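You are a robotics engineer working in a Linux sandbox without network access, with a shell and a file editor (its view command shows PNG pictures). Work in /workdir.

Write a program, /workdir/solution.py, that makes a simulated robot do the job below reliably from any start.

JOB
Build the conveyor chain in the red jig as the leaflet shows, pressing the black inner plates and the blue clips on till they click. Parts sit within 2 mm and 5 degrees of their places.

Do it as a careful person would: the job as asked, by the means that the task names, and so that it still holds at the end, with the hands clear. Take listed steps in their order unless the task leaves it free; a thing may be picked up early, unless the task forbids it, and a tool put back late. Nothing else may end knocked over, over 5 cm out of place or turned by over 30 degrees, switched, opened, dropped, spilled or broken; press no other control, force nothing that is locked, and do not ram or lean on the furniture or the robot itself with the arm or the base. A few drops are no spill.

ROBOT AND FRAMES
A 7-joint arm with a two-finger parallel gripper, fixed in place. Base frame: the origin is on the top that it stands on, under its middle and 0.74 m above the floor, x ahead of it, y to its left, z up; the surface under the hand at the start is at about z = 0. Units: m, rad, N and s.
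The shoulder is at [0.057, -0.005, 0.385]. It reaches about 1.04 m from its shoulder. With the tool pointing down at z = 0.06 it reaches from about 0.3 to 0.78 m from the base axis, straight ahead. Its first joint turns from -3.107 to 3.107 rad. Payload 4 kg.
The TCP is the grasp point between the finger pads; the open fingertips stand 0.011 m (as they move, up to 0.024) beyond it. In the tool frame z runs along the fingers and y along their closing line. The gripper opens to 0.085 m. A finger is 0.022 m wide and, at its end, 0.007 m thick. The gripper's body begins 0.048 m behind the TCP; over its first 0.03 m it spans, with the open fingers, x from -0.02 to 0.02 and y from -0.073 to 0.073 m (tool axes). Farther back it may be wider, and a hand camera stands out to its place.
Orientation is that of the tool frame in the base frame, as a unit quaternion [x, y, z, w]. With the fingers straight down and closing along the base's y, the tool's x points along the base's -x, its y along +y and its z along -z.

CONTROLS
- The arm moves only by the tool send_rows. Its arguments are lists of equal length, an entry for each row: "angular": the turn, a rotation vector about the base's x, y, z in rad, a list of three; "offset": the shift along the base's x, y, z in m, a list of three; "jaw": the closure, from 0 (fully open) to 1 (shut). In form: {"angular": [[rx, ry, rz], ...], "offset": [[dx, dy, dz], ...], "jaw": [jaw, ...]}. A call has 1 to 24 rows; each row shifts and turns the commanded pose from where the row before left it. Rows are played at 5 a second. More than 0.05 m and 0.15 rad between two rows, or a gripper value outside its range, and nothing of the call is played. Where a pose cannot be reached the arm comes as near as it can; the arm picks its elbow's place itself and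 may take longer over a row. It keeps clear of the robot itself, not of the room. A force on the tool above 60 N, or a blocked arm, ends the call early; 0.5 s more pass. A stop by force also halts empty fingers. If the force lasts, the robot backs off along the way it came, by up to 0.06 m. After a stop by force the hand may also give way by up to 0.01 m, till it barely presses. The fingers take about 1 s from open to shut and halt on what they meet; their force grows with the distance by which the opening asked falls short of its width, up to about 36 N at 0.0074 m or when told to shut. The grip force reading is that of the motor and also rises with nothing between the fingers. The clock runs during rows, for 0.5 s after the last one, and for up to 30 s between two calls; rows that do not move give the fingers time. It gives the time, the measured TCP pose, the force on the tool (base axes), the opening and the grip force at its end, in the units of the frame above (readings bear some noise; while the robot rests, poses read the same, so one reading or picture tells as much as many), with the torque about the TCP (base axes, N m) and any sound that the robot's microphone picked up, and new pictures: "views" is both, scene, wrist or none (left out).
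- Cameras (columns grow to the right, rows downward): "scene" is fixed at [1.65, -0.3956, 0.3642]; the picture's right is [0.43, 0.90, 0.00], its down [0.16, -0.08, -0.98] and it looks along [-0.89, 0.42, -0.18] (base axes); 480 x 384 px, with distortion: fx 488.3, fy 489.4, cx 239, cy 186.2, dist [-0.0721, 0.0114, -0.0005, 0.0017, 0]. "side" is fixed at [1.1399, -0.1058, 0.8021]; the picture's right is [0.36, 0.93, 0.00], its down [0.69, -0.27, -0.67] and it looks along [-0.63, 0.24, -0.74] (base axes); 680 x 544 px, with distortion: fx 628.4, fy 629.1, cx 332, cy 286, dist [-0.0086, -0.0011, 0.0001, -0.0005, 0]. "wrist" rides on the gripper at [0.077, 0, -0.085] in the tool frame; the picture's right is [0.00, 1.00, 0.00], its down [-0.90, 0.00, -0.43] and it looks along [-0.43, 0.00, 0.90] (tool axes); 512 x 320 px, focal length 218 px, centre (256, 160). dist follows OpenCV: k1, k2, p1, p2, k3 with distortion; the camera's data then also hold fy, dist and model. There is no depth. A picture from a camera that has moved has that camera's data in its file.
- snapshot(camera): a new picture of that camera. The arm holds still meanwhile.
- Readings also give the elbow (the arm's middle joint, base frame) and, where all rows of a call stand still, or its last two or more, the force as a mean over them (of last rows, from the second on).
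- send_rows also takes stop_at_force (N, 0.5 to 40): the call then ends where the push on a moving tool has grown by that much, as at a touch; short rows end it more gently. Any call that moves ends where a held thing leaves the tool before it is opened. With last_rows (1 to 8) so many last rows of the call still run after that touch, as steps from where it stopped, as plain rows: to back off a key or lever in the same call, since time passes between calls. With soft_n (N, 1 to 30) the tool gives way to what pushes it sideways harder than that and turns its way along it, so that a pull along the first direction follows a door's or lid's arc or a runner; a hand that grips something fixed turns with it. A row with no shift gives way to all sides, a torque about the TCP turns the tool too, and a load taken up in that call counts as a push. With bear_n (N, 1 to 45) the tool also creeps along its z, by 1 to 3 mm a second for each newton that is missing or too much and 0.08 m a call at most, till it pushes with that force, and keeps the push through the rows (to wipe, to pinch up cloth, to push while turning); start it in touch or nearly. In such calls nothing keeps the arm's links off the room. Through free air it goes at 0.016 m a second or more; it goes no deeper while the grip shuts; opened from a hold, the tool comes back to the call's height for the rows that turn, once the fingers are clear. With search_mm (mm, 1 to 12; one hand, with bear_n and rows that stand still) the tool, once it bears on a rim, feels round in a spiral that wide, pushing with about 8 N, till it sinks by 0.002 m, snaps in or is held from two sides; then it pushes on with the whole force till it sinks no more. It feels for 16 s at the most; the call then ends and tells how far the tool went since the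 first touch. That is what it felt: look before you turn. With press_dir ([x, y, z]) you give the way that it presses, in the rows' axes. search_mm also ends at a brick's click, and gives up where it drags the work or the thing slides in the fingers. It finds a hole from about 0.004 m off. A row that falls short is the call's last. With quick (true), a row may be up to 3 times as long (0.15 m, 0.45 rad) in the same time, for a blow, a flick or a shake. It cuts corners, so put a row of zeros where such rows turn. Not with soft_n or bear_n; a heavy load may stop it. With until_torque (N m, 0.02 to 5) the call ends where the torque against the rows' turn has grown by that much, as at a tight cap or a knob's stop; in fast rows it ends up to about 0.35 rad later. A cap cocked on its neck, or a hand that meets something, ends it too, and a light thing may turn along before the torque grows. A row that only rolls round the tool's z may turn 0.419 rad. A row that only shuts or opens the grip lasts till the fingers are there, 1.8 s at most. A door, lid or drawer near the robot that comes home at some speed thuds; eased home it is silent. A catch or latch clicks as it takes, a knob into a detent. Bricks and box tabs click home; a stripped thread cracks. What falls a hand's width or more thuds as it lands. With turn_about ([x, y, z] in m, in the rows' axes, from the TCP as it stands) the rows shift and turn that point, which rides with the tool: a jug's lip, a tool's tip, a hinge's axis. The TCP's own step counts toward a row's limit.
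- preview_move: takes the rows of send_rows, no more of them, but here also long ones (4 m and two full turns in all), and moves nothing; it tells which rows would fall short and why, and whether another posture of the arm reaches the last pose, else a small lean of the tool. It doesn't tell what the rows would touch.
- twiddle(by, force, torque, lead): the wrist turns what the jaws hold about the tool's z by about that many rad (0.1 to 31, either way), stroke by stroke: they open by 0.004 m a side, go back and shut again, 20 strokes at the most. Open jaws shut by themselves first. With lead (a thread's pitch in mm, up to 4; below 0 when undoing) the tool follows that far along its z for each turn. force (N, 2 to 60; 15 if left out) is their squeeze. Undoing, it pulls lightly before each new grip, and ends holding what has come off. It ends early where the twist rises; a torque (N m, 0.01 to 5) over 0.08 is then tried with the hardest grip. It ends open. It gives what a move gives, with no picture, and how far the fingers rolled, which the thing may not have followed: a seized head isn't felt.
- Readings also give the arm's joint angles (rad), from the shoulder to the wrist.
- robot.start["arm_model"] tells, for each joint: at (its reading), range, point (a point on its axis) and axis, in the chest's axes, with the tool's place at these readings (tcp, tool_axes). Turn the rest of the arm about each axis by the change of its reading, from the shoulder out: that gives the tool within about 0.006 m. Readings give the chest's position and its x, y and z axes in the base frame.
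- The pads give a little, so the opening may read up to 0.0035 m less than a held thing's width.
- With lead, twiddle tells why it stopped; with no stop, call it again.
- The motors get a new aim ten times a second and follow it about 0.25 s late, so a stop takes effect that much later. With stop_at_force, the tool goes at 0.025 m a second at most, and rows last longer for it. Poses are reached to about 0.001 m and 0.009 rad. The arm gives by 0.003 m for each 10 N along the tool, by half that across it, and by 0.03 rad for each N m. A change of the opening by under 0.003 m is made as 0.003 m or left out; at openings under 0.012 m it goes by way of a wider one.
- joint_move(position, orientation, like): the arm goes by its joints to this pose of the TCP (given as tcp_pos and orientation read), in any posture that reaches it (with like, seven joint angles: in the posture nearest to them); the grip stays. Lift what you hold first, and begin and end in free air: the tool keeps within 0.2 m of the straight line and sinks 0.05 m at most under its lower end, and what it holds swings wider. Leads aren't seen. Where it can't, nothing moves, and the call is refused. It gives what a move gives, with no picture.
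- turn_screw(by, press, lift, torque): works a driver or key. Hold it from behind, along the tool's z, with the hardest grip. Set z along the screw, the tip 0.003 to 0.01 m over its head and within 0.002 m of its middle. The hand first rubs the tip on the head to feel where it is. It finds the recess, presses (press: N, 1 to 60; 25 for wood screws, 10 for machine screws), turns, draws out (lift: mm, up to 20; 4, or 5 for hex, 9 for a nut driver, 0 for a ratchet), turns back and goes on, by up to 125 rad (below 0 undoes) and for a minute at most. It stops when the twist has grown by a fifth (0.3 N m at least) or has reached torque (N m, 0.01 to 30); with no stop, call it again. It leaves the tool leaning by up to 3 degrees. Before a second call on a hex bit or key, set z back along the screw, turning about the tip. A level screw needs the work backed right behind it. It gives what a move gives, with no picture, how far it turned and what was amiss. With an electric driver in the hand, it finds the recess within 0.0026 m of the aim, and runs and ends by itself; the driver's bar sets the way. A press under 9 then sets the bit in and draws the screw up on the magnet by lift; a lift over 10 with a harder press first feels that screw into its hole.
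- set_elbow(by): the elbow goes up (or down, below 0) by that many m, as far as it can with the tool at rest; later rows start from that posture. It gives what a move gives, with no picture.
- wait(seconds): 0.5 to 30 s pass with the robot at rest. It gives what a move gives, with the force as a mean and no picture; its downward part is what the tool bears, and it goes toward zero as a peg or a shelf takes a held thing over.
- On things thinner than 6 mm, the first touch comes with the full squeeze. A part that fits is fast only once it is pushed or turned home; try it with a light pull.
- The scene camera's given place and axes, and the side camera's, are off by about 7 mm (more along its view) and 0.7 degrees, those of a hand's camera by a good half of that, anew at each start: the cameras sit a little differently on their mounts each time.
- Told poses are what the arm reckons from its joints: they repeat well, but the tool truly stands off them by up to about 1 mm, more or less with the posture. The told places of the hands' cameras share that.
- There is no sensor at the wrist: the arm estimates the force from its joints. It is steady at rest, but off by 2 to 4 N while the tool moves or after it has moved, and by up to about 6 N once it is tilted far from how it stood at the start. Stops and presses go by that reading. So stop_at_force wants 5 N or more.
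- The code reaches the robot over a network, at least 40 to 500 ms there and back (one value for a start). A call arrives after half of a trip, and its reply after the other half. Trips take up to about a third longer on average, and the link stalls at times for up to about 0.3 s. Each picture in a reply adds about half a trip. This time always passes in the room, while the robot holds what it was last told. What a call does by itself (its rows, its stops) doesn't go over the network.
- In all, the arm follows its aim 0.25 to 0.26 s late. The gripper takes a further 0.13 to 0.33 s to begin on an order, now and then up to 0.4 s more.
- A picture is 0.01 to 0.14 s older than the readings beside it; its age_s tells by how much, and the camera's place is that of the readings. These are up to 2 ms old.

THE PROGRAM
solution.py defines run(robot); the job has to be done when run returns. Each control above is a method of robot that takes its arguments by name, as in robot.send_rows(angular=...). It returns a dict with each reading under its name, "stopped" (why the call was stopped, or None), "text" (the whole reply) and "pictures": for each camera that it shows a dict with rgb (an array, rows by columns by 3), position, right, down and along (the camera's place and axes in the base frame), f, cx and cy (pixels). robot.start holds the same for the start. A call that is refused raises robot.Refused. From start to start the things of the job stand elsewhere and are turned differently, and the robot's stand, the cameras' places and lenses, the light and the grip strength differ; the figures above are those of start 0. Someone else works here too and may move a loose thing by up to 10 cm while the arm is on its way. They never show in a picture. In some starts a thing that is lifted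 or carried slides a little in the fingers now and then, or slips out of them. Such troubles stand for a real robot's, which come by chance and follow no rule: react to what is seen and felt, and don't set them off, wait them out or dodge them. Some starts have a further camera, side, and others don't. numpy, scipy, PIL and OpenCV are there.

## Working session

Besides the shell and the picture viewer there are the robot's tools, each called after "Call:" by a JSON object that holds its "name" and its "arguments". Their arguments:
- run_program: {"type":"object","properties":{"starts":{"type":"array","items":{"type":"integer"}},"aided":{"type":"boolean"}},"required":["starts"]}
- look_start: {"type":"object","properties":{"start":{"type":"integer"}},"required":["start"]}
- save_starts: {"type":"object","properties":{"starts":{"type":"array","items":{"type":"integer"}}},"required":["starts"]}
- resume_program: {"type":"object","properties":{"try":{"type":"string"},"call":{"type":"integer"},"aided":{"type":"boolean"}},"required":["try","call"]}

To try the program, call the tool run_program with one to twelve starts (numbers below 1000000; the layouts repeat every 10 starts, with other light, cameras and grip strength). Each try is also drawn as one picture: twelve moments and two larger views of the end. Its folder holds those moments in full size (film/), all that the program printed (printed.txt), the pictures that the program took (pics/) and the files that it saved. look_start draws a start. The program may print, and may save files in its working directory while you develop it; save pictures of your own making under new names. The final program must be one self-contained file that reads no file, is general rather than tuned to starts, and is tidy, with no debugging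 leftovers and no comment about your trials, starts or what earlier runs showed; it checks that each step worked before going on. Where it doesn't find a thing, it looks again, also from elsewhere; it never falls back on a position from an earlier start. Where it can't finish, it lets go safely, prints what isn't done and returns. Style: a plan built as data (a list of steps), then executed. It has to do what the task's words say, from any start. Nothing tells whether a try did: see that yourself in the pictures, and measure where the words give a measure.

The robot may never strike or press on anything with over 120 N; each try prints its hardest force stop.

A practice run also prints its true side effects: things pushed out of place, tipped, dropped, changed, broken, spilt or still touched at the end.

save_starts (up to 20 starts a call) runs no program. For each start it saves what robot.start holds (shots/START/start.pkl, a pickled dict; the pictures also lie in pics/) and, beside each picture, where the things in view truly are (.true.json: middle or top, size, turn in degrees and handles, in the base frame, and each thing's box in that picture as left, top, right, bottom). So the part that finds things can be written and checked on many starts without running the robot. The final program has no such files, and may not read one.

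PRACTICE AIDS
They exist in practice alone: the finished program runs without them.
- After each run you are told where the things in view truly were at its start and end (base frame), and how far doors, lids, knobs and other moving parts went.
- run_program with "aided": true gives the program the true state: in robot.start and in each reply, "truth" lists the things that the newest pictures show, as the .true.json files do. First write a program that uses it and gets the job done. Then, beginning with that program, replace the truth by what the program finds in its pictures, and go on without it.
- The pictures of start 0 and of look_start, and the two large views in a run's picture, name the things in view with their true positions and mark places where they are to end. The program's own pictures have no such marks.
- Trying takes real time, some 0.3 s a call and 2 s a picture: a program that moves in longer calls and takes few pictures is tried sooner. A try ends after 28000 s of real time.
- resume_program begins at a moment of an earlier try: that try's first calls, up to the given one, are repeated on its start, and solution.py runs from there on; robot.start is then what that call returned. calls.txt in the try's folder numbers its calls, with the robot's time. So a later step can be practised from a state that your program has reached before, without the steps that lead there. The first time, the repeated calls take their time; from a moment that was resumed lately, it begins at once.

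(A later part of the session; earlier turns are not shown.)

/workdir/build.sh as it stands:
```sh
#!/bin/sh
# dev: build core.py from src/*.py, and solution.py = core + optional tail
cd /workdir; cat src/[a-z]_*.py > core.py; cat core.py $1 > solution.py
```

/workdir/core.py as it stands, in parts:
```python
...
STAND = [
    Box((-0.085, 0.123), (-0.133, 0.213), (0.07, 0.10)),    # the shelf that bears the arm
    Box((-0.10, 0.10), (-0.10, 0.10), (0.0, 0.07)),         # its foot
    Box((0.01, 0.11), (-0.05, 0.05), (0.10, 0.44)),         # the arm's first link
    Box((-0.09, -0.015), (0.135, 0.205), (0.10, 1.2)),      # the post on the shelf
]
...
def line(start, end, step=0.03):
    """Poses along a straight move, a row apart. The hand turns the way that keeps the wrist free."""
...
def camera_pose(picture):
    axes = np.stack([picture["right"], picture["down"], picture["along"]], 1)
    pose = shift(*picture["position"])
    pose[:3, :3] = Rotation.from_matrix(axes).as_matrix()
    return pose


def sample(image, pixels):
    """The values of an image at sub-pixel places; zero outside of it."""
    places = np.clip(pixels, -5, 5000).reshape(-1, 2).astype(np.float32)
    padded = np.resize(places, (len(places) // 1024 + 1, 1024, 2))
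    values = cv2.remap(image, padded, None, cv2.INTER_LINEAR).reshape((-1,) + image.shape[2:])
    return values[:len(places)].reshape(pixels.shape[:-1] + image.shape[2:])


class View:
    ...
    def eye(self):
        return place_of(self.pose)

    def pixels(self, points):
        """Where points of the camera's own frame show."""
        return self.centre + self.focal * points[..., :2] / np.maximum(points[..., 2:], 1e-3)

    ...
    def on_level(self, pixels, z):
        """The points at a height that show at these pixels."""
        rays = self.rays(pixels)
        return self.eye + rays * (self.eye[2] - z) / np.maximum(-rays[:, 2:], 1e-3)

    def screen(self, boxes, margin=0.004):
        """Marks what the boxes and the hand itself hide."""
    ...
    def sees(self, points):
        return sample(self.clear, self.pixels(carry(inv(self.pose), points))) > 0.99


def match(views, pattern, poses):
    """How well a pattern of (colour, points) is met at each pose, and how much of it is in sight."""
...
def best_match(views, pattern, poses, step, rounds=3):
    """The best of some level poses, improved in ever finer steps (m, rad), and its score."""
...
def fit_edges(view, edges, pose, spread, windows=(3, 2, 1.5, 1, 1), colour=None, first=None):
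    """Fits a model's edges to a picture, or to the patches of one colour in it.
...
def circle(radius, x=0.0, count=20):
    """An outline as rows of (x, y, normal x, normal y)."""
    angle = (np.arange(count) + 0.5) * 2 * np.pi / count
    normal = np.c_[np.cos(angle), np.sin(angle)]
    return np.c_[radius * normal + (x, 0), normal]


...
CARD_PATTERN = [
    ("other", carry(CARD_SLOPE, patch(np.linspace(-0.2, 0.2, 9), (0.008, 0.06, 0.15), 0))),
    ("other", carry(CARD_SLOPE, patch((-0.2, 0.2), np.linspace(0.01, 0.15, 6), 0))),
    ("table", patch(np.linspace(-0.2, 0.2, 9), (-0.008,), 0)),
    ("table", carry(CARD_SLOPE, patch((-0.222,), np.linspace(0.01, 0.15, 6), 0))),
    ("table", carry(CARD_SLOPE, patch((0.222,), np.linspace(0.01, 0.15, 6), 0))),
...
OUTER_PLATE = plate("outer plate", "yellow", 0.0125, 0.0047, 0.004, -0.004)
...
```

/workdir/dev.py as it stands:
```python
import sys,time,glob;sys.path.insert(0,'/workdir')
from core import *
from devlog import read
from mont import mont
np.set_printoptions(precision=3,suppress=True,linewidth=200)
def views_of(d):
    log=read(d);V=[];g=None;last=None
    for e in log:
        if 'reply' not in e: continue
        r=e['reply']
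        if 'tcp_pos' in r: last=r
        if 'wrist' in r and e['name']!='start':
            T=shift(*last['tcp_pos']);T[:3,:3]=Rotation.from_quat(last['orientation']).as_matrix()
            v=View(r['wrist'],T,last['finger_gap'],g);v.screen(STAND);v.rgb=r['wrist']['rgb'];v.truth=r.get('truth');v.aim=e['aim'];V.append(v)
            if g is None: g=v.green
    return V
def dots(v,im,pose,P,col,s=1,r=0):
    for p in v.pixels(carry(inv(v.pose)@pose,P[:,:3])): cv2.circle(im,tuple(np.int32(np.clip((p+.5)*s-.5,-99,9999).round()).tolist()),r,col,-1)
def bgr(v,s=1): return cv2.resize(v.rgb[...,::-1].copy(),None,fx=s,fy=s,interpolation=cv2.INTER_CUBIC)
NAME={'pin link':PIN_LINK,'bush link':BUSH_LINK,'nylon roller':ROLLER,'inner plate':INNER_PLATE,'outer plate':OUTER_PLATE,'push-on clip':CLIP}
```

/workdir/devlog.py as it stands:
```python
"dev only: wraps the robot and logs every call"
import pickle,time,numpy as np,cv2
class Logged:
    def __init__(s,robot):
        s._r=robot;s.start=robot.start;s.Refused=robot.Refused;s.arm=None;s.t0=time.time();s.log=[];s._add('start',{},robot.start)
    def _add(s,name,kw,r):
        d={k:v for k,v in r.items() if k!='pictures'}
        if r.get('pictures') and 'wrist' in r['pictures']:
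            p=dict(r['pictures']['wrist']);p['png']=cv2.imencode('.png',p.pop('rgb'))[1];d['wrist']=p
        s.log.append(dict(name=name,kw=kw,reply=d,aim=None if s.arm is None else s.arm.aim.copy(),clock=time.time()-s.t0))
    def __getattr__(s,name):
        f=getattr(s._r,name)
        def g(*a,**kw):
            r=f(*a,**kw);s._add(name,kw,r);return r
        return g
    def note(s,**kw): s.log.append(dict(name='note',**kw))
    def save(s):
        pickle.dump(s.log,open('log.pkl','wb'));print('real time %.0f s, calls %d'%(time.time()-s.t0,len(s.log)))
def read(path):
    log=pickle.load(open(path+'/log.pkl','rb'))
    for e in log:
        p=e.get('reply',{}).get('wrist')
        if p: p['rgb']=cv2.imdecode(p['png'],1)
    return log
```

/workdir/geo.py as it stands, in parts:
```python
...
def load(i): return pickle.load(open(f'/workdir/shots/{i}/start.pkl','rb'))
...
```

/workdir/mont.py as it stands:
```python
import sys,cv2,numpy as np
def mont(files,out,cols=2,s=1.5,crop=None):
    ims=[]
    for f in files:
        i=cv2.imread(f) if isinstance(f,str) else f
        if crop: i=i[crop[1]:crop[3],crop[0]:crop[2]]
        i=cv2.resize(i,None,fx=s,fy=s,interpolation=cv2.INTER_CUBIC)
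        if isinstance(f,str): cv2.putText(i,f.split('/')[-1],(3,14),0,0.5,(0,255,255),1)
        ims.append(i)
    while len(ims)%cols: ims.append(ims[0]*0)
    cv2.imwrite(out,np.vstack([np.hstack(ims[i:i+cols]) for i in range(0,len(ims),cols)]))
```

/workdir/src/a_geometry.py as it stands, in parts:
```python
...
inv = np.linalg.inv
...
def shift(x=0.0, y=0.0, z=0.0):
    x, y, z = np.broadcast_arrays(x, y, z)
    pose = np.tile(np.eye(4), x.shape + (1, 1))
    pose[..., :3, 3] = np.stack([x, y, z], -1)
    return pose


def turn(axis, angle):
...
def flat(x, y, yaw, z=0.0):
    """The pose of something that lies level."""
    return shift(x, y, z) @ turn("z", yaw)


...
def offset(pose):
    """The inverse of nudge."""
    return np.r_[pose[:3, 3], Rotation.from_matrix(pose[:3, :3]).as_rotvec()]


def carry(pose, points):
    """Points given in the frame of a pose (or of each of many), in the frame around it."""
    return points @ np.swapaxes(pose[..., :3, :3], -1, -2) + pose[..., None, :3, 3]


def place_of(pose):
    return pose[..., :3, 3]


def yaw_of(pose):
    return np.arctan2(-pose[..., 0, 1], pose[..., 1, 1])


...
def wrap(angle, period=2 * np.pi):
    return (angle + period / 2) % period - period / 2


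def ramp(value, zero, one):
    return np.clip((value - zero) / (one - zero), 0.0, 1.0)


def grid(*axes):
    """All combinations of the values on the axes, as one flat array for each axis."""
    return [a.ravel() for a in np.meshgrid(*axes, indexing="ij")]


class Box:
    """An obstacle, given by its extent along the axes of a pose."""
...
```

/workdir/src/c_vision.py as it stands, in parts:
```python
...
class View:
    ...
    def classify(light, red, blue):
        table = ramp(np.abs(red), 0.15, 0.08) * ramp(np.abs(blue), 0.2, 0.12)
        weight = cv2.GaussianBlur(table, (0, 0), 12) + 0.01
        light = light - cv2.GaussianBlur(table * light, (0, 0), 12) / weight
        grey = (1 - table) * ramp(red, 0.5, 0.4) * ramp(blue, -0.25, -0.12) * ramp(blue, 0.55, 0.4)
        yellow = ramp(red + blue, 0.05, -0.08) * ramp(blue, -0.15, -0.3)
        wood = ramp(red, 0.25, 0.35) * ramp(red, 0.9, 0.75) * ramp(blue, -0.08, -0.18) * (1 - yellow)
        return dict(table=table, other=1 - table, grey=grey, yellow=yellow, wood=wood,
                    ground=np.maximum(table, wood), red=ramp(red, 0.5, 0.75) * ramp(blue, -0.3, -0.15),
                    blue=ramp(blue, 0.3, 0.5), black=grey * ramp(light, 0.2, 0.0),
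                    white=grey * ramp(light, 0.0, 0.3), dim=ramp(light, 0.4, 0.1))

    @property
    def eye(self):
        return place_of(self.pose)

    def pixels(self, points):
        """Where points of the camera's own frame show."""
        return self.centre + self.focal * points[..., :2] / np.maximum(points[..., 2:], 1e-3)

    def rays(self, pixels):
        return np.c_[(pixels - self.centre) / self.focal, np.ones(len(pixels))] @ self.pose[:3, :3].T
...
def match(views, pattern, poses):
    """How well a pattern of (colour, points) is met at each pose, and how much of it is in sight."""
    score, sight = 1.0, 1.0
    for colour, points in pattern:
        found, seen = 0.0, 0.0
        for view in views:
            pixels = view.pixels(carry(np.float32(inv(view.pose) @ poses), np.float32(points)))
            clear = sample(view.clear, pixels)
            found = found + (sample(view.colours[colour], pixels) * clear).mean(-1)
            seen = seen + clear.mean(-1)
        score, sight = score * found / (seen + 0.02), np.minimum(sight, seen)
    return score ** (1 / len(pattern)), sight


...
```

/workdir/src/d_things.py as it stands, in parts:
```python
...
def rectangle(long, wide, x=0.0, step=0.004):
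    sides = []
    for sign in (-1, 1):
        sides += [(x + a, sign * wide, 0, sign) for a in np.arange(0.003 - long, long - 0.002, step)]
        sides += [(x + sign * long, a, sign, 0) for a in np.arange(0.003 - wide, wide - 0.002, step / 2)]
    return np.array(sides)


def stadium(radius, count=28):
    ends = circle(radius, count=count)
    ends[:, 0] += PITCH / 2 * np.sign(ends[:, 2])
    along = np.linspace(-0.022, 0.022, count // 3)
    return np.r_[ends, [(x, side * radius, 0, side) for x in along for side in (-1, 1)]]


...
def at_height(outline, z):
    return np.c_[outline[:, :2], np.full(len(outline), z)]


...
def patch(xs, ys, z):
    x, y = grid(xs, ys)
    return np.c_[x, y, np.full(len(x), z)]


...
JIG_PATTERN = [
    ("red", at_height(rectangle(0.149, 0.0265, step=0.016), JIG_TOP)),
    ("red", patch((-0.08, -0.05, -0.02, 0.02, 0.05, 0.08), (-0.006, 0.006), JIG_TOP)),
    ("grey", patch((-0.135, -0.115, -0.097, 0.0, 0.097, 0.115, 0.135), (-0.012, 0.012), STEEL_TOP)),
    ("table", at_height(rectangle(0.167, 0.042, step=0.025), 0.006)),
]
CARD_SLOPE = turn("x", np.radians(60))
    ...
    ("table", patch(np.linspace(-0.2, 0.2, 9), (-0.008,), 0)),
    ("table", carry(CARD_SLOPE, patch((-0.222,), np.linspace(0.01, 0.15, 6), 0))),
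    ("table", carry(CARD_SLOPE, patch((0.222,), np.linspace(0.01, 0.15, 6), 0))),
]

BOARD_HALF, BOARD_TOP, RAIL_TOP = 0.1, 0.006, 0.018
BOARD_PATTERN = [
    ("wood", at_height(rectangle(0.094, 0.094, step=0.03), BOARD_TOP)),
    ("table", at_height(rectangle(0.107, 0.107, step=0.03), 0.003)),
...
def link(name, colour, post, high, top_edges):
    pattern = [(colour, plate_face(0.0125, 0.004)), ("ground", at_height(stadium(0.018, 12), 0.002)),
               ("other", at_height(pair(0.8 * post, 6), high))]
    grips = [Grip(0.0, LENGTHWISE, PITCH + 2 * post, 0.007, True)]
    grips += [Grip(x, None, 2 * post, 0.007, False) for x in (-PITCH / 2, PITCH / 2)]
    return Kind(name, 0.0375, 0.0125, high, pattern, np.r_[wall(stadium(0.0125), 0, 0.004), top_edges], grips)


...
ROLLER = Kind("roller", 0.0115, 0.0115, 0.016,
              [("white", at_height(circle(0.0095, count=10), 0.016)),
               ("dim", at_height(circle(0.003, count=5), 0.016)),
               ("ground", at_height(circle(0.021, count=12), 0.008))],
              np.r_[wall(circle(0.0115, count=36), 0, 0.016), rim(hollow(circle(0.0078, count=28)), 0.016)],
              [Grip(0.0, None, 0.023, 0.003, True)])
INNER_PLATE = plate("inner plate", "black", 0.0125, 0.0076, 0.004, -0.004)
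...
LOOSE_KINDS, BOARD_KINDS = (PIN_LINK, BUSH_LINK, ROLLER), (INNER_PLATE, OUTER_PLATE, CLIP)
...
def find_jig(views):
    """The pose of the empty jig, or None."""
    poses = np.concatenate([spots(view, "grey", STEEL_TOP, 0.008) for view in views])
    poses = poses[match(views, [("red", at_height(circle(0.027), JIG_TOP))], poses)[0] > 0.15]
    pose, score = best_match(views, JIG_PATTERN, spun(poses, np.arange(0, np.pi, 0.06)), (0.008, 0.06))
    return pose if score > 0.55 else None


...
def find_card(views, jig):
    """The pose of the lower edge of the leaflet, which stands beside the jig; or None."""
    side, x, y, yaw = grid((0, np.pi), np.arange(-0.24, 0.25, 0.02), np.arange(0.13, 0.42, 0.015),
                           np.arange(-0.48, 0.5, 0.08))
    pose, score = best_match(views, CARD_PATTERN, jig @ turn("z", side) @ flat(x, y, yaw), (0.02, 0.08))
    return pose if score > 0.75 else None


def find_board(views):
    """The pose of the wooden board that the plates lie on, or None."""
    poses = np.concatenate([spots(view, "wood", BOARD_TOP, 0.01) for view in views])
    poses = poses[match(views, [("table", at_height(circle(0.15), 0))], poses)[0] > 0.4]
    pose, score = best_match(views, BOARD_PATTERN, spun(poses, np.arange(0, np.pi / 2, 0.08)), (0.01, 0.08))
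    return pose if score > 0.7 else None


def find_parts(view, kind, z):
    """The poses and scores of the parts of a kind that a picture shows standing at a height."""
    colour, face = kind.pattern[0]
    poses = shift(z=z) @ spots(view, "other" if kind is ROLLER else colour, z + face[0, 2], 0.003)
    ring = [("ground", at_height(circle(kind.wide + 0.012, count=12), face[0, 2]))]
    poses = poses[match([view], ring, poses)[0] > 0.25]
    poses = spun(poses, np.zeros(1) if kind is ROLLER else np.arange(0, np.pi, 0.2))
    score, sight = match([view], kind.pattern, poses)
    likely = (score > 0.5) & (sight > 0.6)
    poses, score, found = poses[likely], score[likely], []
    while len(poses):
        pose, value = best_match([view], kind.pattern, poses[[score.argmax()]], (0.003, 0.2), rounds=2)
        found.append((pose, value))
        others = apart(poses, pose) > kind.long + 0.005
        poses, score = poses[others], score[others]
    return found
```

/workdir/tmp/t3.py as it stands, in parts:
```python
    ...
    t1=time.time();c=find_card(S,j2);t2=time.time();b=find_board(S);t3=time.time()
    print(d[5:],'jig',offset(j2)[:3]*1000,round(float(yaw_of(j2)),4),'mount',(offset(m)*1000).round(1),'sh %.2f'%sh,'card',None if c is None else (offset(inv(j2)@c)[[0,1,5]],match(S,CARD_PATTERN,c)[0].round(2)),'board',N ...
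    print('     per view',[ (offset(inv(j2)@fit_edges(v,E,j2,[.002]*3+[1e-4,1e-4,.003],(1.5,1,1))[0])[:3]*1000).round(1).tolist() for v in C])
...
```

View /workdir/tmp/b.png

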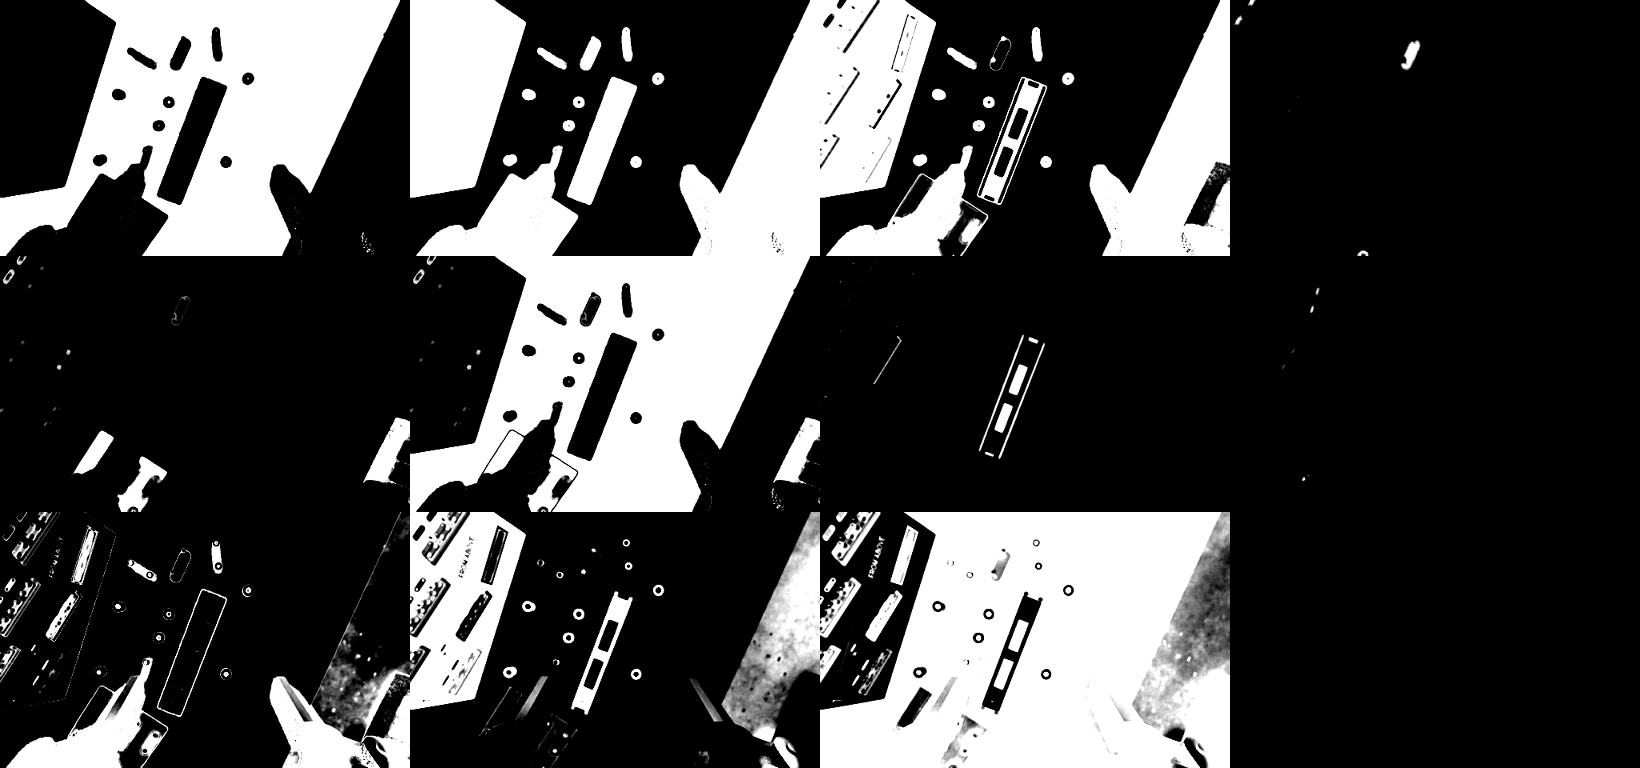

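```bash
cd /workdir; cat > tmp/t4.py <<'E'
import sys;sys.path.insert(0,'/workdir')
from dev import *
import pickle
cal=pickle.load(open('tmp/cal.pkl','rb'));d='runs/008_start24';V=views_of(d)[:-5];j,m,c,b=cal[d]
for v in V: v.pose=v.told@m
side, x, y, yaw = grid((0, np.pi), np.arange(-0.24, 0.25, 0.02), np.arange(0.13, 0.42, 0.015),np.arange(-0.48, 0.5, 0.08))
c, score = best_match(V, CARD_PATTERN, j @ turn("z", side) @ flat(x, y, yaw), (0.02, 0.08));print(score,offset(inv(j)@c))
for g in CARD_PATTERN: print(match(V,[g],c))
ims=[]
for v in V:
    im=bgr(v)
    for _,P in CARD_PATTERN: dots(v,im,c,P,(255,0,255),r=2)
    ims.append(im)
mont(ims,'tmp/a.png',2,1)
E
OMP_NUM_THREADS=1 python tmp/t4.py
```

```text
0.6593619 [ 0.161 -0.215  0.     0.     0.     3.042]
(np.float32(0.47242033), np.float32(1.0))
(np.float32(0.6213351), np.float32(1.0))
(np.float32(0.9649615), np.float32(1.0))
(np.float32(0.9447859), np.float32(0.8020833))
(np.float32(0.46571615), np.float32(1.0))
```

View /workdir/tmp/a.png

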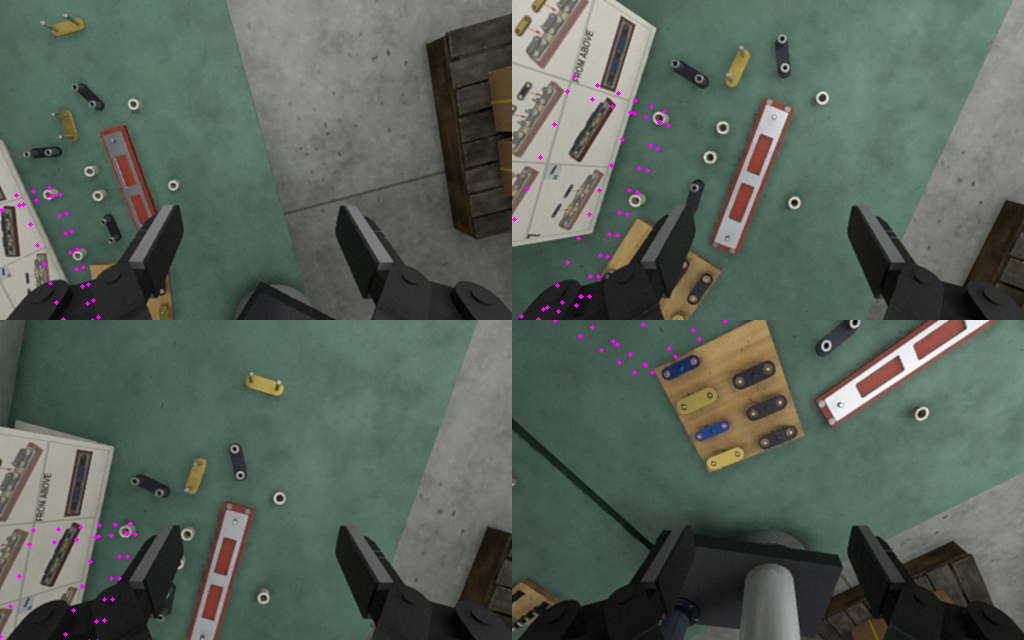

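```bash
cd /workdir; cat >> tmp/t4.py <<'E'
v=V[1];P=v.on_level(np.array([[144.,26],[81,233]]),0);print(carry(inv(j),P),np.linalg.norm(P[0]-P[1]))
P=V[2].on_level(np.array([[113.,127]]),0);print(carry(inv(j),P))
mid=carry(inv(j),v.on_level(np.array([[144.,26],[81,233]]),0));d=mid[0]-mid[1]
c=j@flat(*mid.mean(0)[:2],np.arctan2(d[1],d[0]))
print(offset(inv(j)@c),[match(V,[g],c) for g in CARD_PATTERN])
E
OMP_NUM_THREADS=1 python tmp/t4.py | tail -4
```

```text
[[-0.204 -0.267 -0.   ]
 [ 0.225 -0.26  -0.   ]] 0.42934753270569553
[[-0.197 -0.268 -0.   ]]
[ 0.011 -0.264  0.    -0.    -0.    -3.124] [(np.float32(0.9852217), np.float32(1.0)), (np.float32(0.98039216), np.float32(1.0)), (np.float32(0.9910317), np.float32(1.0)), (np.float32(0.9248385), np.float32(0.24609375)), (np.float32(0.84269667), np.float32(1.0))]
```

```bash
cd /workdir; python - <<'E'
s=open('src/d_things.py').read()
s=s.replace('''    ("table", carry(CARD_SLOPE, patch((-0.222,), np.linspace(0.01, 0.15, 6), 0))),
    ("table", carry(CARD_SLOPE, patch((0.222,), np.linspace(0.01, 0.15, 6), 0))),
''','''    ("table", carry(CARD_SLOPE, patch((-0.224, 0.224), np.linspace(0.01, 0.15, 6), 0))),
''')
s=s.replace('''("wood", at_height(rectangle(0.094, 0.094, step=0.03), BOARD_TOP))''','''("other", at_height(rectangle(0.094, 0.094, step=0.03), BOARD_TOP)),
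    ("wood", patch(np.linspace(-0.085, 0.085, 6), np.linspace(-0.085, 0.085, 6), BOARD_TOP))''')
open('src/d_things.py','w').write(s)
E
./build.sh; OMP_NUM_THREADS=1 python tmp/t3.py | grep -v per | sed 's/jig.*card/card/'; cat > tmp/t5.py <<'E'
import sys;sys.path.insert(0,'/workdir')
from dev import *
import pickle,collections
cal=pickle.load(open('tmp/cal.pkl','rb'));st=collections.defaultdict(list);tt=0;n=0
for d in cal:
    V=views_of(d);j,m,c,b=cal[d]
    TT={(t['name'],tuple(t['centre'])):t for v in V for t in v.truth}
    for vi,v in enumerate(V):
        v.pose=v.told@m;v.screen(STAND+[Box((-.22,.22),(-.005,.31),(-.2,.005),c@CARD_SLOPE),Box((-.155,.155),(-.03,.03),(0,.012),j)])
        for k in LOOSE_KINDS+BOARD_KINDS:
            z=RAIL_TOP if k in BOARD_KINDS else 0
            t0=time.time();F=find_parts(v,k,z);tt+=time.time()-t0
            T=[t for t in TT.values() if NAME[t['name']] is k]
            if k is INNER_PLATE and T:
                T=[dict(T[0],centre=list(np.array(T[0]['centre'])+s*i*.055*np.array([-np.sin(np.radians(T[0]['yaw'])),np.cos(np.radians(T[0]['yaw'])),0]))) for s in(1,-1) for i in range(3)]
                T=[t for i,t in enumerate(T) if i!=3 and np.abs(carry(inv(b),np.array([t['centre']]))[0,:2]).max()<.095]
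            for p,s in F:
                onb=np.abs(place_of(inv(b)@p)[:2]).max()<.1
                if onb!=(z>0): continue
                e=[np.linalg.norm(place_of(p)[:2]-t['centre'][:2]) for t in T]
                p2,sh=fit_edges(v,k.edges,p,(.003,.003,.0005,0,0,.1*(k is not ROLLER)),(2,1.5,1,1))
                if e and min(e)<.012:
                    t=T[int(np.argmin(e))];t['hit%d'%vi]=1
                    st[k.name].append((s,sh,min(e)*1000,np.linalg.norm(place_of(p2)[:2]-t['centre'][:2])*1000,abs(wrap(np.degrees(yaw_of(p2))-t['yaw'],180))*(k is not ROLLER)))
                else: print('  false',d[5:],vi,k.name,place_of(p)[:2],'%.2f %.2f'%(s,sh))
            for t in T:
                p=flat(*t['centre'][:2],np.radians(t['yaw']),z);s,si=match([v],k.pattern,p)
                ray=place_of(p)-v.eye;ob=np.degrees(np.arccos(-ray[2]/np.linalg.norm(ray)))
                if 'hit%d'%vi not in t and si>.9 and ob<48: print('  miss',d[5:],vi,k.name,place_of(p)[:2],'%.2f'%s,'obl %.0f'%ob,[round(float(match([v],[g],p)[0]),2) for g in k.pattern])
        n+=1
for k,a in st.items(): print(k,len(a),np.percentile(a,[2,10,50,90,98],axis=0).T.round(2).tolist())
print(tt/n)
E
OMP_NUM_THREADS=1 python tmp/t5.py > tmp/o.txt; grep -c false tmp/o.txt; grep -c miss tmp/o.txt; grep false tmp/o.txt | head -20; grep miss tmp/o.txt | head -20;  tail -7 tmp/o.txt
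```

```text
007_start8 card (array([ 0.01 ,  0.258, -0.04 ]), np.float32(0.99)) board (array([-0.298,  0.08 ]), np.float32(0.88)) 0.9 0.1 0.3
008_start15 card (array([-0.035, -0.253, -3.142]), np.float32(0.99)) board (array([ 0.291, -0.11 ]), np.float32(0.85)) 0.8 0.1 0.2
008_start20 card (array([ 0.077,  0.248, -0.01 ]), np.float32(0.92)) board (array([-0.279,  0.021]), np.float32(0.85)) 1.7 0.2 0.8
008_start21 card (array([-0.061,  0.226,  0.18 ]), np.float32(0.99)) board (array([-0.298,  0.031]), np.float32(0.89)) 0.9 0.2 0.3
008_start22 card (array([-0.025, -0.258,  3.092]), np.float32(0.99)) board (array([ 0.294, -0.083]), np.float32(0.85)) 1.1 0.1 0.2
008_start23 card (array([0.054, 0.242, 0.08 ]), np.float32(0.98)) board (array([-0.305,  0.084]), np.float32(0.86)) 1.0 0.2 0.4
008_start24 card (array([ 0.002, -0.263, -3.112]), np.float32(0.98)) board (array([ 0.279, -0.106]), np.float32(0.86)) 0.8 0.1 0.2
008_start26 card (array([-0.013,  0.25 , -0.02 ]), np.float32(0.99)) board (array([-0.293,  0.11 ]), np.float32(0.86)) 1.0 0.1 0.2
008_start27 card (array([ 0.045,  0.26 , -0.08 ]), np.float32(0.99)) board (array([-0.274,  0.072]), np.float32(0.88)) 0.9 0.1 0.3
008_start29 card (array([-0.022,  0.242,  0.   ]), np.float32(0.99)) board (array([-0.288,  0.079]), np.float32(0.86)) 1.1 0.1 0.3
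008_start5 card (array([-0.032, -0.247,  3.132]), np.float32(0.99)) board (array([ 0.291, -0.112]), np.float32(0.86)) 0.8 0.1 0.2
2810
2
  false 007_start8 0 bush link [0.127 0.058] 0.62 0.39
  false 007_start8 0 bush link [0.153 0.296] 0.62 0.25
  false 007_start8 0 bush link [0.058 0.209] 0.61 0.30
  false 007_start8 0 bush link [0.157 0.359] 0.61 0.24
  false 007_start8 0 bush link [0.061 0.417] 0.52 0.26
  false 007_start8 0 roller [-0.38   0.488] 0.77 0.35
  false 007_start8 0 roller [0.136 0.082] 0.69 0.41
  false 007_start8 0 roller [ 0.663 -0.076] 0.67 0.17
  false 007_start8 0 roller [ 0.252 -0.089] 0.62 0.18
  false 007_start8 0 roller [-0.367  0.504] 0.64 0.16
  false 007_start8 0 roller [0.288 0.11 ] 0.64 0.45
  false 007_start8 0 roller [0.119 0.024] 0.66 0.24
  false 007_start8 0 roller [ 0.117 -0.005] 0.64 0.22
  false 007_start8 0 roller [-0.386  0.472] 0.65 0.14
  false 007_start8 0 roller [ 0.268 -0.094] 0.64 0.13
  false 007_start8 0 roller [ 0.269 -0.079] 0.60 0.19
  false 007_start8 0 roller [ 0.288 -0.09 ] 0.60 0.09
  false 007_start8 0 roller [ 0.324 -0.091] 0.59 0.08
  false 007_start8 0 roller [ 0.696 -0.074] 0.62 0.13
  false 007_start8 0 roller [-0.168  0.704] 0.61 0.18
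  miss 008_start20 3 pin link [0.715 0.018] 0.62 obl 33 [0.3, 0.85, 0.95]
  miss 008_start29 2 pin link [0.8   0.035] 0.66 obl 25 [0.35, 0.92, 0.88]
pin link 49 [[0.65, 0.76, 0.85, 0.91, 0.92], [0.34, 0.55, 0.75, 0.84, 0.86], [0.53, 0.66, 1.68, 4.09, 10.41], [0.52, 0.68, 1.33, 3.12, 9.88], [0.03, 0.07, 0.6, 3.04, 18.99]]
bush link 125 [[0.6, 0.7, 0.89, 0.93, 0.95], [0.15, 0.49, 0.77, 0.92, 0.93], [0.33, 0.76, 1.91, 6.36, 9.62], [0.23, 0.61, 1.48, 5.39, 8.09], [0.03, 0.05, 0.33, 17.46, 44.13]]
roller 317 [[0.76, 0.89, 0.98, 0.98, 0.98], [0.35, 0.61, 0.81, 0.91, 0.93], [0.18, 0.54, 1.4, 2.71, 3.63], [0.22, 0.51, 1.13, 2.39, 4.15], [0.0, 0.0, 0.0, 0.0, 0.0]]
inner plate 82 [[0.79, 0.86, 0.95, 0.98, 0.98], [0.35, 0.56, 0.87, 0.94, 0.94], [0.68, 1.17, 2.18, 5.86, 8.65], [0.39, 0.71, 1.26, 3.55, 8.64], [0.01, 0.04, 0.24, 3.85, 20.67]]
outer plate 37 [[0.63, 0.75, 0.87, 0.96, 0.97], [0.38, 0.6, 0.83, 0.89, 0.91], [0.5, 1.27, 2.83, 7.12, 10.47], [0.41, 0.7, 1.21, 6.18, 10.79], [0.02, 0.08, 0.42, 11.93, 25.02]]
clip 34 [[0.68, 0.7, 0.84, 0.93, 0.94], [0.8, 0.81, 0.89, 0.94, 0.94], [0.42, 0.6, 0.99, 1.87, 2.49], [0.38, 0.57, 1.18, 2.0, 2.23], [0.03, 0.05, 0.2, 0.68, 1.24]]
0.18284531158976036
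```

```bash
cd /workdir; cat > tmp/t6.py <<'E'
import sys;sys.path.insert(0,'/workdir')
from dev import *
import pickle,collections
cal=pickle.load(open('tmp/cal.pkl','rb'));st=collections.defaultdict(list)
for d in cal:
    V=views_of(d);j,m,c,b=cal[d]
    TT={(t['name'],tuple(t['centre'])):t for v in V for t in v.truth}
    for vi,v in enumerate(V):
        v.pose=v.told@m;v.screen(STAND)
        logs=np.log(cv2.GaussianBlur(v.rgb.astype(np.float32),(0,0),0.6)+6)
        tones=np.float32(np.dstack([logs.mean(2),logs[...,0]-logs[...,1],logs[...,2]-logs[...,1]])-v.green)
        def add(name,P):
            if v.sees(P).all() and (v.eye[2]/np.linalg.norm(P[0]-v.eye))>.65: st[name].append(np.median(sample(tones,v.pixels(carry(inv(v.pose),P))),0))
        for t in TT.values():
            k=NAME[t['name']];p=flat(*t['centre'][:2],np.radians(t['yaw']),t['foot_top_z'][0])
            add(k.name,carry(p,k.pattern[0][1]))
            if k is OUTER_PLATE: add('wood',carry(p,patch((-.01,0,.01),(.028,),-.012)));add('wood',carry(p,patch((.052,),(-.01,0,.01),-.012)))
pic=np.full((800,800,3),255,np.uint8)
for (k,a),col in zip(sorted(st.items()),[(0,0,0),(255,0,0),(120,120,120),(0,160,0),(0,200,255),(255,0,255),(0,0,255)]):
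    a=np.array(a);print(k,col,len(a),np.percentile(a,[0,5,50,95,100],axis=0).T.round(2).tolist())
    for x in a: cv2.circle(pic,(int(200+x[1]*700),int(250-x[2]*600)),2,col,-1)
for x in np.arange(-.2,.9,.1): cv2.putText(pic,'%.1f'%x,(int(190+x*700),790),0,.4,0);cv2.line(pic,(int(200+x*700),0),(int(200+x*700),770),(220,220,220))
for y in np.arange(-.8,.4,.1): cv2.putText(pic,'%.1f'%y,(0,int(254-y*600)),0,.4,0);cv2.line(pic,(30,int(250-y*600)),(800,int(250-y*600)),(220,220,220))
cv2.imwrite('tmp/a.png',pic)
E
OMP_NUM_THREADS=1 python tmp/t6.py
```

```text
bush link (0, 0, 0) 95 [[-1.07, -0.87, -0.45, -0.03, 0.1], [0.12, 0.15, 0.19, 0.22, 0.24], [0.1, 0.14, 0.17, 0.2, 0.22]]
clip (255, 0, 0) 32 [[-0.65, -0.56, -0.29, -0.07, -0.05], [-0.15, -0.14, -0.04, 0.04, 0.07], [0.57, 0.59, 0.65, 0.69, 0.7]]
inner plate (120, 120, 120) 22 [[-0.79, -0.74, -0.46, -0.3, -0.23], [0.21, 0.21, 0.25, 0.29, 0.29], [0.11, 0.12, 0.17, 0.21, 0.22]]
outer plate (0, 160, 0) 27 [[-0.14, 0.13, 0.33, 0.47, 0.48], [0.34, 0.34, 0.36, 0.37, 0.38], [-0.5, -0.49, -0.47, -0.44, -0.43]]
pin link (0, 200, 255) 48 [[-0.11, -0.02, 0.47, 0.72, 0.76], [0.25, 0.25, 0.33, 0.36, 0.38], [-0.5, -0.47, -0.41, -0.27, -0.25]]
roller (255, 0, 255) 258 [[0.35, 0.47, 0.64, 0.83, 0.93], [0.21, 0.22, 0.25, 0.27, 0.3], [0.03, 0.04, 0.06, 0.1, 0.11]]
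wood (0, 0, 255) 69 [[-0.16, -0.02, 0.16, 0.3, 0.33], [0.4, 0.41, 0.43, 0.45, 0.46], [-0.32, -0.3, -0.27, -0.25, -0.24]]
```

View /workdir/tmp/a.png

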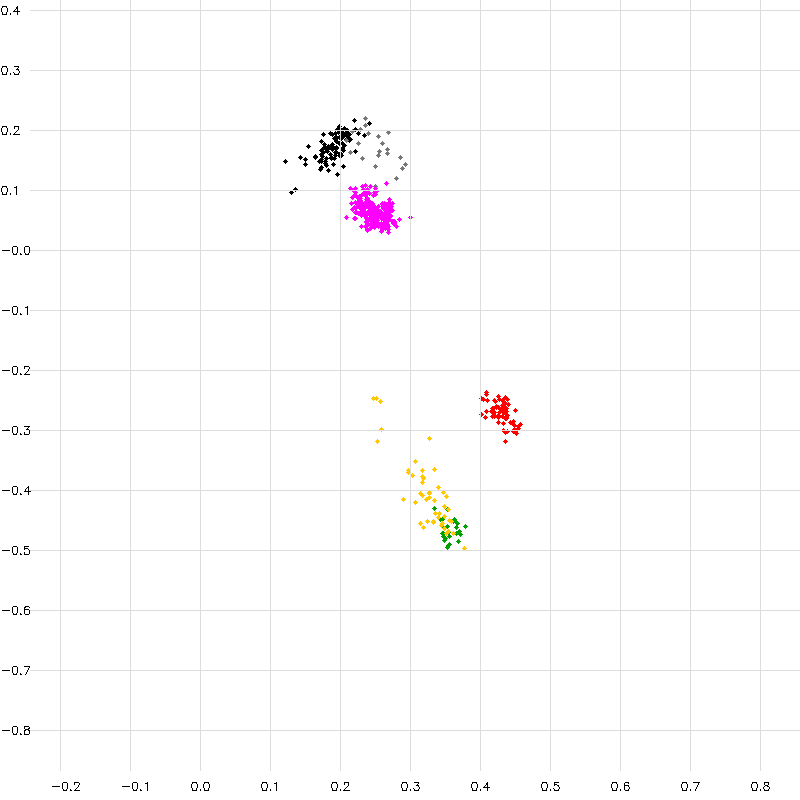

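```bash
cd /workdir; python - <<'E'
s=open('src/c_vision.py').read()
i=s.index('        table = ramp(np.abs(red)');k=s.index('    @property\n    def eye')
s=s[:i]+'''        table = ramp(np.hypot(red, blue), 0.16, 0.09)
        weight = cv2.GaussianBlur(table, (0, 0), 12) + 0.01
        light = light - cv2.GaussianBlur(table * light, (0, 0), 12) / weight
        grey = (1 - table) * ramp(red, 0.48, 0.38) * ramp(blue, -0.16, -0.08) * ramp(blue, 0.5, 0.35)
        warm = ramp(blue, -0.1, -0.2)
        yellow = warm * ramp(red + blue, 0.11, 0.04)
        wood = (warm - yellow) * ramp(red, 0.75, 0.62)
        return dict(table=table, other=1 - table, ground=np.maximum(table, wood), wood=wood, grey=grey,
                    black=grey * ramp(light, 0.3, 0.15), white=grey * ramp(light, 0.05, 0.3),
                    dim=ramp(light, 0.4, 0.1), yellow=yellow, blue=ramp(blue, 0.3, 0.45),
                    red=ramp(red, 0.5, 0.75) * ramp(blue, -0.3, -0.15))

'''+s[k:]
s=s.replace("    return score ** (1 / len(pattern)), sight","    return score, sight")
open('src/c_vision.py','w').write(s)
s=open('src/d_things.py').read()
s=s.replace("return pose if score > 0.55 else None","return pose if score > 0.2 else None").replace("return pose if score > 0.75 else None","return pose if score > 0.5 else None").replace("return pose if score > 0.7 else None","return pose if score > 0.35 else None")
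s=s.replace("likely = (score > 0.5) & (sight > 0.6)","likely = (score > 0.3) & (sight > 0.8)")
s=s.replace('''("ground", at_height(stadium(0.018, 12), 0.002)),''','''("table", at_height(stadium(0.018, 12), 0.002)),''')
s=s.replace('''("ground", at_height(circle(0.021, count=12), 0.008))''','''("table", at_height(circle(0.021, count=12), 0.008))''')
s=s.replace("        found.append((pose, value))\n","        if value > 0.4:\n            found.append((pose, value))\n")
open('src/d_things.py','w').write(s)
s=open('tmp/t3.py').read()
s=s.replace("'sh %.2f'%sh","'sh %.2f'%sh,'JS %.2f'%match(S,JIG_PATTERN,j)[0]")
open('tmp/t3.py','w').write(s)
E
./build.sh; OMP_NUM_THREADS=1 python tmp/t3.py | grep -v per | sed 's/jig.*JS/JS/;s/np.float32//g;s/array//g';OMP_NUM_THREADS=1 python tmp/t5.py > tmp/o.txt; grep -c false tmp/o.txt; grep -c miss tmp/o.txt; grep false tmp/o.txt | sort -k1,1 -t']' -k2 -r | head -30; grep miss tmp/o.txt | head -20;  tail -7 tmp/o.txt
```

```text
007_start8 JS 0.00 card (([ 0.013,  0.26 , -0.06 ]), (0.96)) board (([-0.298,  0.08 ]), (0.63)) 1.0 0.1 0.3
008_start15 JS 0.55 card (([-0.035, -0.253,  3.142]), (0.94)) board (([ 0.291, -0.11 ]), (0.58)) 0.8 0.1 0.2
008_start20 JS 0.37 card (([ 0.077,  0.248, -0.01 ]), (0.72)) board (([-0.28 ,  0.021]), (0.56)) 1.5 0.2 0.7
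008_start21 JS 0.06 card (([-0.061,  0.226,  0.18 ]), (0.95)) board (([-0.296,  0.031]), (0.67)) 0.8 0.1 0.3
008_start22 JS 0.14 card (([-0.025, -0.258,  3.092]), (0.96)) board (([ 0.294, -0.083]), (0.6)) 1.0 0.1 0.2
008_start23 JS 0.61 card (([0.052, 0.242, 0.08 ]), (0.91)) board (([-0.303,  0.084]), (0.6)) 0.9 0.1 0.3
008_start24 JS 0.42 card (([ 0.006, -0.265, -3.122]), (0.93)) board (([ 0.278, -0.106]), (0.59)) 0.9 0.1 0.2
008_start26 JS 0.09 card (([-0.013,  0.25 , -0.02 ]), (0.96)) board (([-0.293,  0.11 ]), (0.58)) 1.0 0.1 0.2
008_start27 JS 0.26 card (([ 0.042,  0.262, -0.07 ]), (0.95)) board (([-0.274,  0.072]), (0.63)) 1.0 0.2 0.3
008_start29 JS 0.85 card (([-0.022,  0.242,  0.   ]), (0.95)) board (([-0.289,  0.082]), (0.61)) 1.1 0.2 0.3
008_start5 JS 0.42 card (([-0.04 , -0.253,  3.122]), (0.94)) board (([ 0.29 , -0.112]), (0.59)) 0.9 0.2 0.2
61
2
  false 008_start5 6 inner plate [0.391 0.061] 0.75 0.37
  false 008_start5 6 inner plate [0.351 0.018] 0.65 0.29
  false 008_start5 3 inner plate [0.37 0.24] 0.45 0.33
  false 008_start29 7 inner plate [0.304 0.236] 0.48 0.35
  false 008_start29 3 bush link [ 0.164 -0.107] 0.43 0.19
  false 008_start29 1 outer plate [0.187 0.23 ] 0.75 0.47
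  false 008_start27 8 inner plate [0.279 0.194] 0.44 0.16
  false 008_start27 7 outer plate [0.208 0.334] 0.65 0.30
  false 008_start27 5 inner plate [0.269 0.198] 0.46 0.21
  false 008_start27 4 inner plate [0.315 0.303] 0.53 0.30
  false 008_start27 4 inner plate [0.29  0.249] 0.43 0.18
  false 008_start27 3 inner plate [0.31  0.245] 0.41 0.27
  false 008_start27 3 inner plate [0.293 0.194] 0.43 0.29
  false 008_start27 3 bush link [ 0.154 -0.105] 0.42 0.15
  false 008_start27 1 inner plate [0.296 0.253] 0.45 0.26
  false 008_start26 4 inner plate [0.302 0.216] 0.41 0.08
  false 008_start26 3 bush link [ 0.149 -0.166] 0.41 0.21
  false 008_start26 0 bush link [ 0.224 -0.158] 0.47 0.11
  false 008_start24 6 inner plate [0.378 0.044] 0.75 0.41
  false 008_start24 6 inner plate [0.337 0.   ] 0.60 0.33
  false 008_start23 3 inner plate [0.173 0.213] 0.43 0.24
  false 008_start23 3 bush link [ 0.456 -0.104] 0.44 0.28
  false 008_start23 1 pin link [0.578 0.322] 0.41 0.34
  false 008_start23 1 bush link [ 0.214 -0.108] 0.47 0.12
  false 008_start23 0 roller [-0.333  0.487] 0.47 0.27
  false 008_start23 0 outer plate [0.071 0.352] 0.58 0.29
  false 008_start22 7 inner plate [0.232 0.272] 0.45 0.25
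  false 008_start22 6 pin link [0.507 0.386] 0.45 0.21
  false 008_start22 3 inner plate [0.249 0.271] 0.43 0.20
  false 008_start22 3 inner plate [0.237 0.212] 0.41 0.29
  miss 008_start20 0 clip [0.168 0.181] 0.36 obl 30 [0.7, 0.51]
  miss 008_start5 5 roller [ 0.522 -0.093] 0.94 obl 4 [0.98, 0.98, 0.98]
pin link 50 [[0.48, 0.59, 0.77, 0.88, 0.92], [0.45, 0.61, 0.77, 0.84, 0.86], [0.32, 0.67, 1.45, 3.01, 11.33], [0.5, 0.62, 1.32, 2.13, 10.06], [0.04, 0.08, 0.5, 1.5, 8.52]]
bush link 110 [[0.54, 0.65, 0.79, 0.86, 0.9], [0.52, 0.64, 0.8, 0.92, 0.94], [0.44, 0.8, 1.79, 3.4, 4.39], [0.26, 0.63, 1.35, 2.84, 3.85], [0.01, 0.03, 0.25, 0.87, 2.76]]
roller 260 [[0.72, 0.87, 0.94, 0.94, 0.94], [0.56, 0.67, 0.82, 0.91, 0.93], [0.25, 0.55, 1.25, 2.24, 3.03], [0.25, 0.49, 1.08, 2.2, 2.79], [0.0, 0.0, 0.0, 0.0, 0.0]]
inner plate 72 [[0.58, 0.66, 0.88, 0.96, 0.96], [0.39, 0.58, 0.87, 0.94, 0.94], [0.54, 0.83, 1.78, 4.85, 8.02], [0.46, 0.74, 1.28, 3.0, 9.2], [0.01, 0.04, 0.25, 1.25, 11.12]]
outer plate 33 [[0.58, 0.7, 0.83, 0.95, 0.95], [0.49, 0.66, 0.84, 0.9, 0.9], [0.34, 0.83, 1.81, 4.65, 7.45], [0.53, 0.67, 1.22, 2.17, 4.64], [0.04, 0.07, 0.43, 2.58, 7.93]]
clip 33 [[0.46, 0.5, 0.7, 0.89, 0.91], [0.81, 0.81, 0.89, 0.94, 0.94], [0.25, 0.57, 1.07, 1.97, 2.44], [0.38, 0.66, 1.22, 2.0, 2.24], [0.01, 0.03, 0.21, 0.54, 1.1]]
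0.1449167563183473
```

```bash
cd /workdir
OMP_NUM_THREADS=1 python - <<'E'
from dev import *
import pickle
log=pickle.load(open('runs/006_start0/log.pkl','rb'))
print([ (r.get('heard')) for t,r in log if 'heard' in r['text']])
nom=None
for d in sorted(glob.glob('runs/008*'))[:6]:
    log=read(d);o=[];oc=[]
    for e in log:
        if e['name']=='send_rows': last=e['reply']
        if e['name']=='snapshot':
            T=shift(*last['tcp_pos']);T[:3,:3]=Rotation.from_quat(last['orientation']).as_matrix()
            o.append(np.r_[place_of(T)-place_of(e['aim']),offset(inv(e['aim'])@T)[3:]]*1000)
            C=camera_pose(e['reply']['wrist']);N=shift(.077,0,-.0855)@turn('y',-.4454)@turn('z',np.pi/2);Tc=C@inv(N)
            oc.append(np.r_[place_of(Tc)-place_of(e['aim']),offset(inv(e['aim'])@Tc)[3:]]*1000)
    o=np.array(o);oc=np.array(oc);print(d,'tcp',o.mean(0).round(1),o.std(0).round(2),'cam',oc.mean(0).round(1),oc.std(0).round(2),'diff',(o-oc).std(0).round(2))
print(np.c_[o,oc].round(1)); print(log[-1]['reply'].keys())
E
```

```text
['snap', 'snap', 'snap']
runs/008_start15 tcp [ 0.6  0.6  0.5 -0.4  1.1  0.3] [0.36 0.42 0.3  2.37 2.15 2.7 ] cam [ 0.8  0.3  0.4  0.2  1.1 -0.5] [0.34 0.47 0.28 2.33 2.21 2.65] diff [0.18 0.24 0.1  1.25 0.84 0.39]
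runs/008_start20 tcp [-0.3 -0.2  0.1  0.4  0.3  0.7] [0.33 0.45 0.58 2.57 2.74 3.25] cam [ 0.4 -0.2  0.   0.7  1.9 -0.7] [0.31 0.57 0.6  2.73 2.59 3.21] diff [0.16 0.23 0.14 1.78 0.98 0.69]
runs/008_start21 tcp [ 0.8  0.1 -0.1 -0.1 -0.6  0.1] [0.66 0.35 0.36 1.97 2.19 2.31] cam [ 0.9 -0.1 -0.1  0.1 -1.  -0.4] [0.6  0.46 0.41 2.13 2.32 2.49] diff [0.23 0.22 0.14 1.58 1.22 0.76]
runs/008_start22 tcp [-0.2  0.5  0.3 -0.6 -0.5  0.7] [0.45 0.36 0.46 2.13 2.27 2.62] cam [ 0.   1.2  0.5 -0.6  1.1  1.6] [0.34 0.34 0.43 2.63 2.75 2.63] diff [0.28 0.21 0.26 0.95 0.67 0.42]
runs/008_start23 tcp [-0.3 -0.2  0.7  0.7 -0.5  0.7] [0.43 0.32 0.25 1.62 2.75 2.67] cam [ 0.2 -0.2  0.6  0.9  0.3 -0.7] [0.41 0.39 0.29 1.4  2.61 2.35] diff [0.22 0.24 0.07 0.84 0.74 0.87]
runs/008_start24 tcp [ 0.3  0.7  0.8 -0.2 -0.2  2.1] [0.63 0.67 0.35 2.19 1.49 2.17] cam [ 0.4  1.1  0.8 -0.6  0.   2.1] [0.5  0.75 0.27 2.32 1.57 2.29] diff [0.26 0.23 0.17 1.02 0.56 0.67]
[[-0.2 -0.3  0.3 -3.3 -2.8  1.8 -0.   0.1  0.2 -4.  -3.   0.8]
 [-0.3 -0.1  0.3  3.6  0.9 -2.   0.2  0.1  0.6  2.1  0.5 -2.7]
 [-0.5  0.2  0.6 -3.9  2.3  0.8 -0.2  0.6  0.8 -3.7  2.1  1.2]
 [ 0.6  0.6  1.2  1.5  0.3  4.9  0.4  0.8  1.   1.8 -0.2  4.4]
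 [-0.1  0.5  0.4  1.2 -1.4  2.6  0.1  1.1  0.4  2.  -0.8  3.7]
 [ 0.3  0.9  0.8  0.   0.4  0.4  0.1  1.3  0.9  1.4  1.2  1.2]
 [ 0.6  1.5  0.9 -0.8 -1.8  1.9  0.8  1.9  0.9 -2.4 -1.9  2.1]
 [ 0.7  1.4  1.3 -0.   0.2  5.7  1.   2.2  1.1 -1.1  1.3  5.8]
 [ 1.6  1.8  1.1 -0.2  0.5  2.8  1.3  1.9  0.9 -1.5  1.3  2. ]]
dict_keys(['stopped', 'text', 'taken', 'truth', 'wrist'])
```

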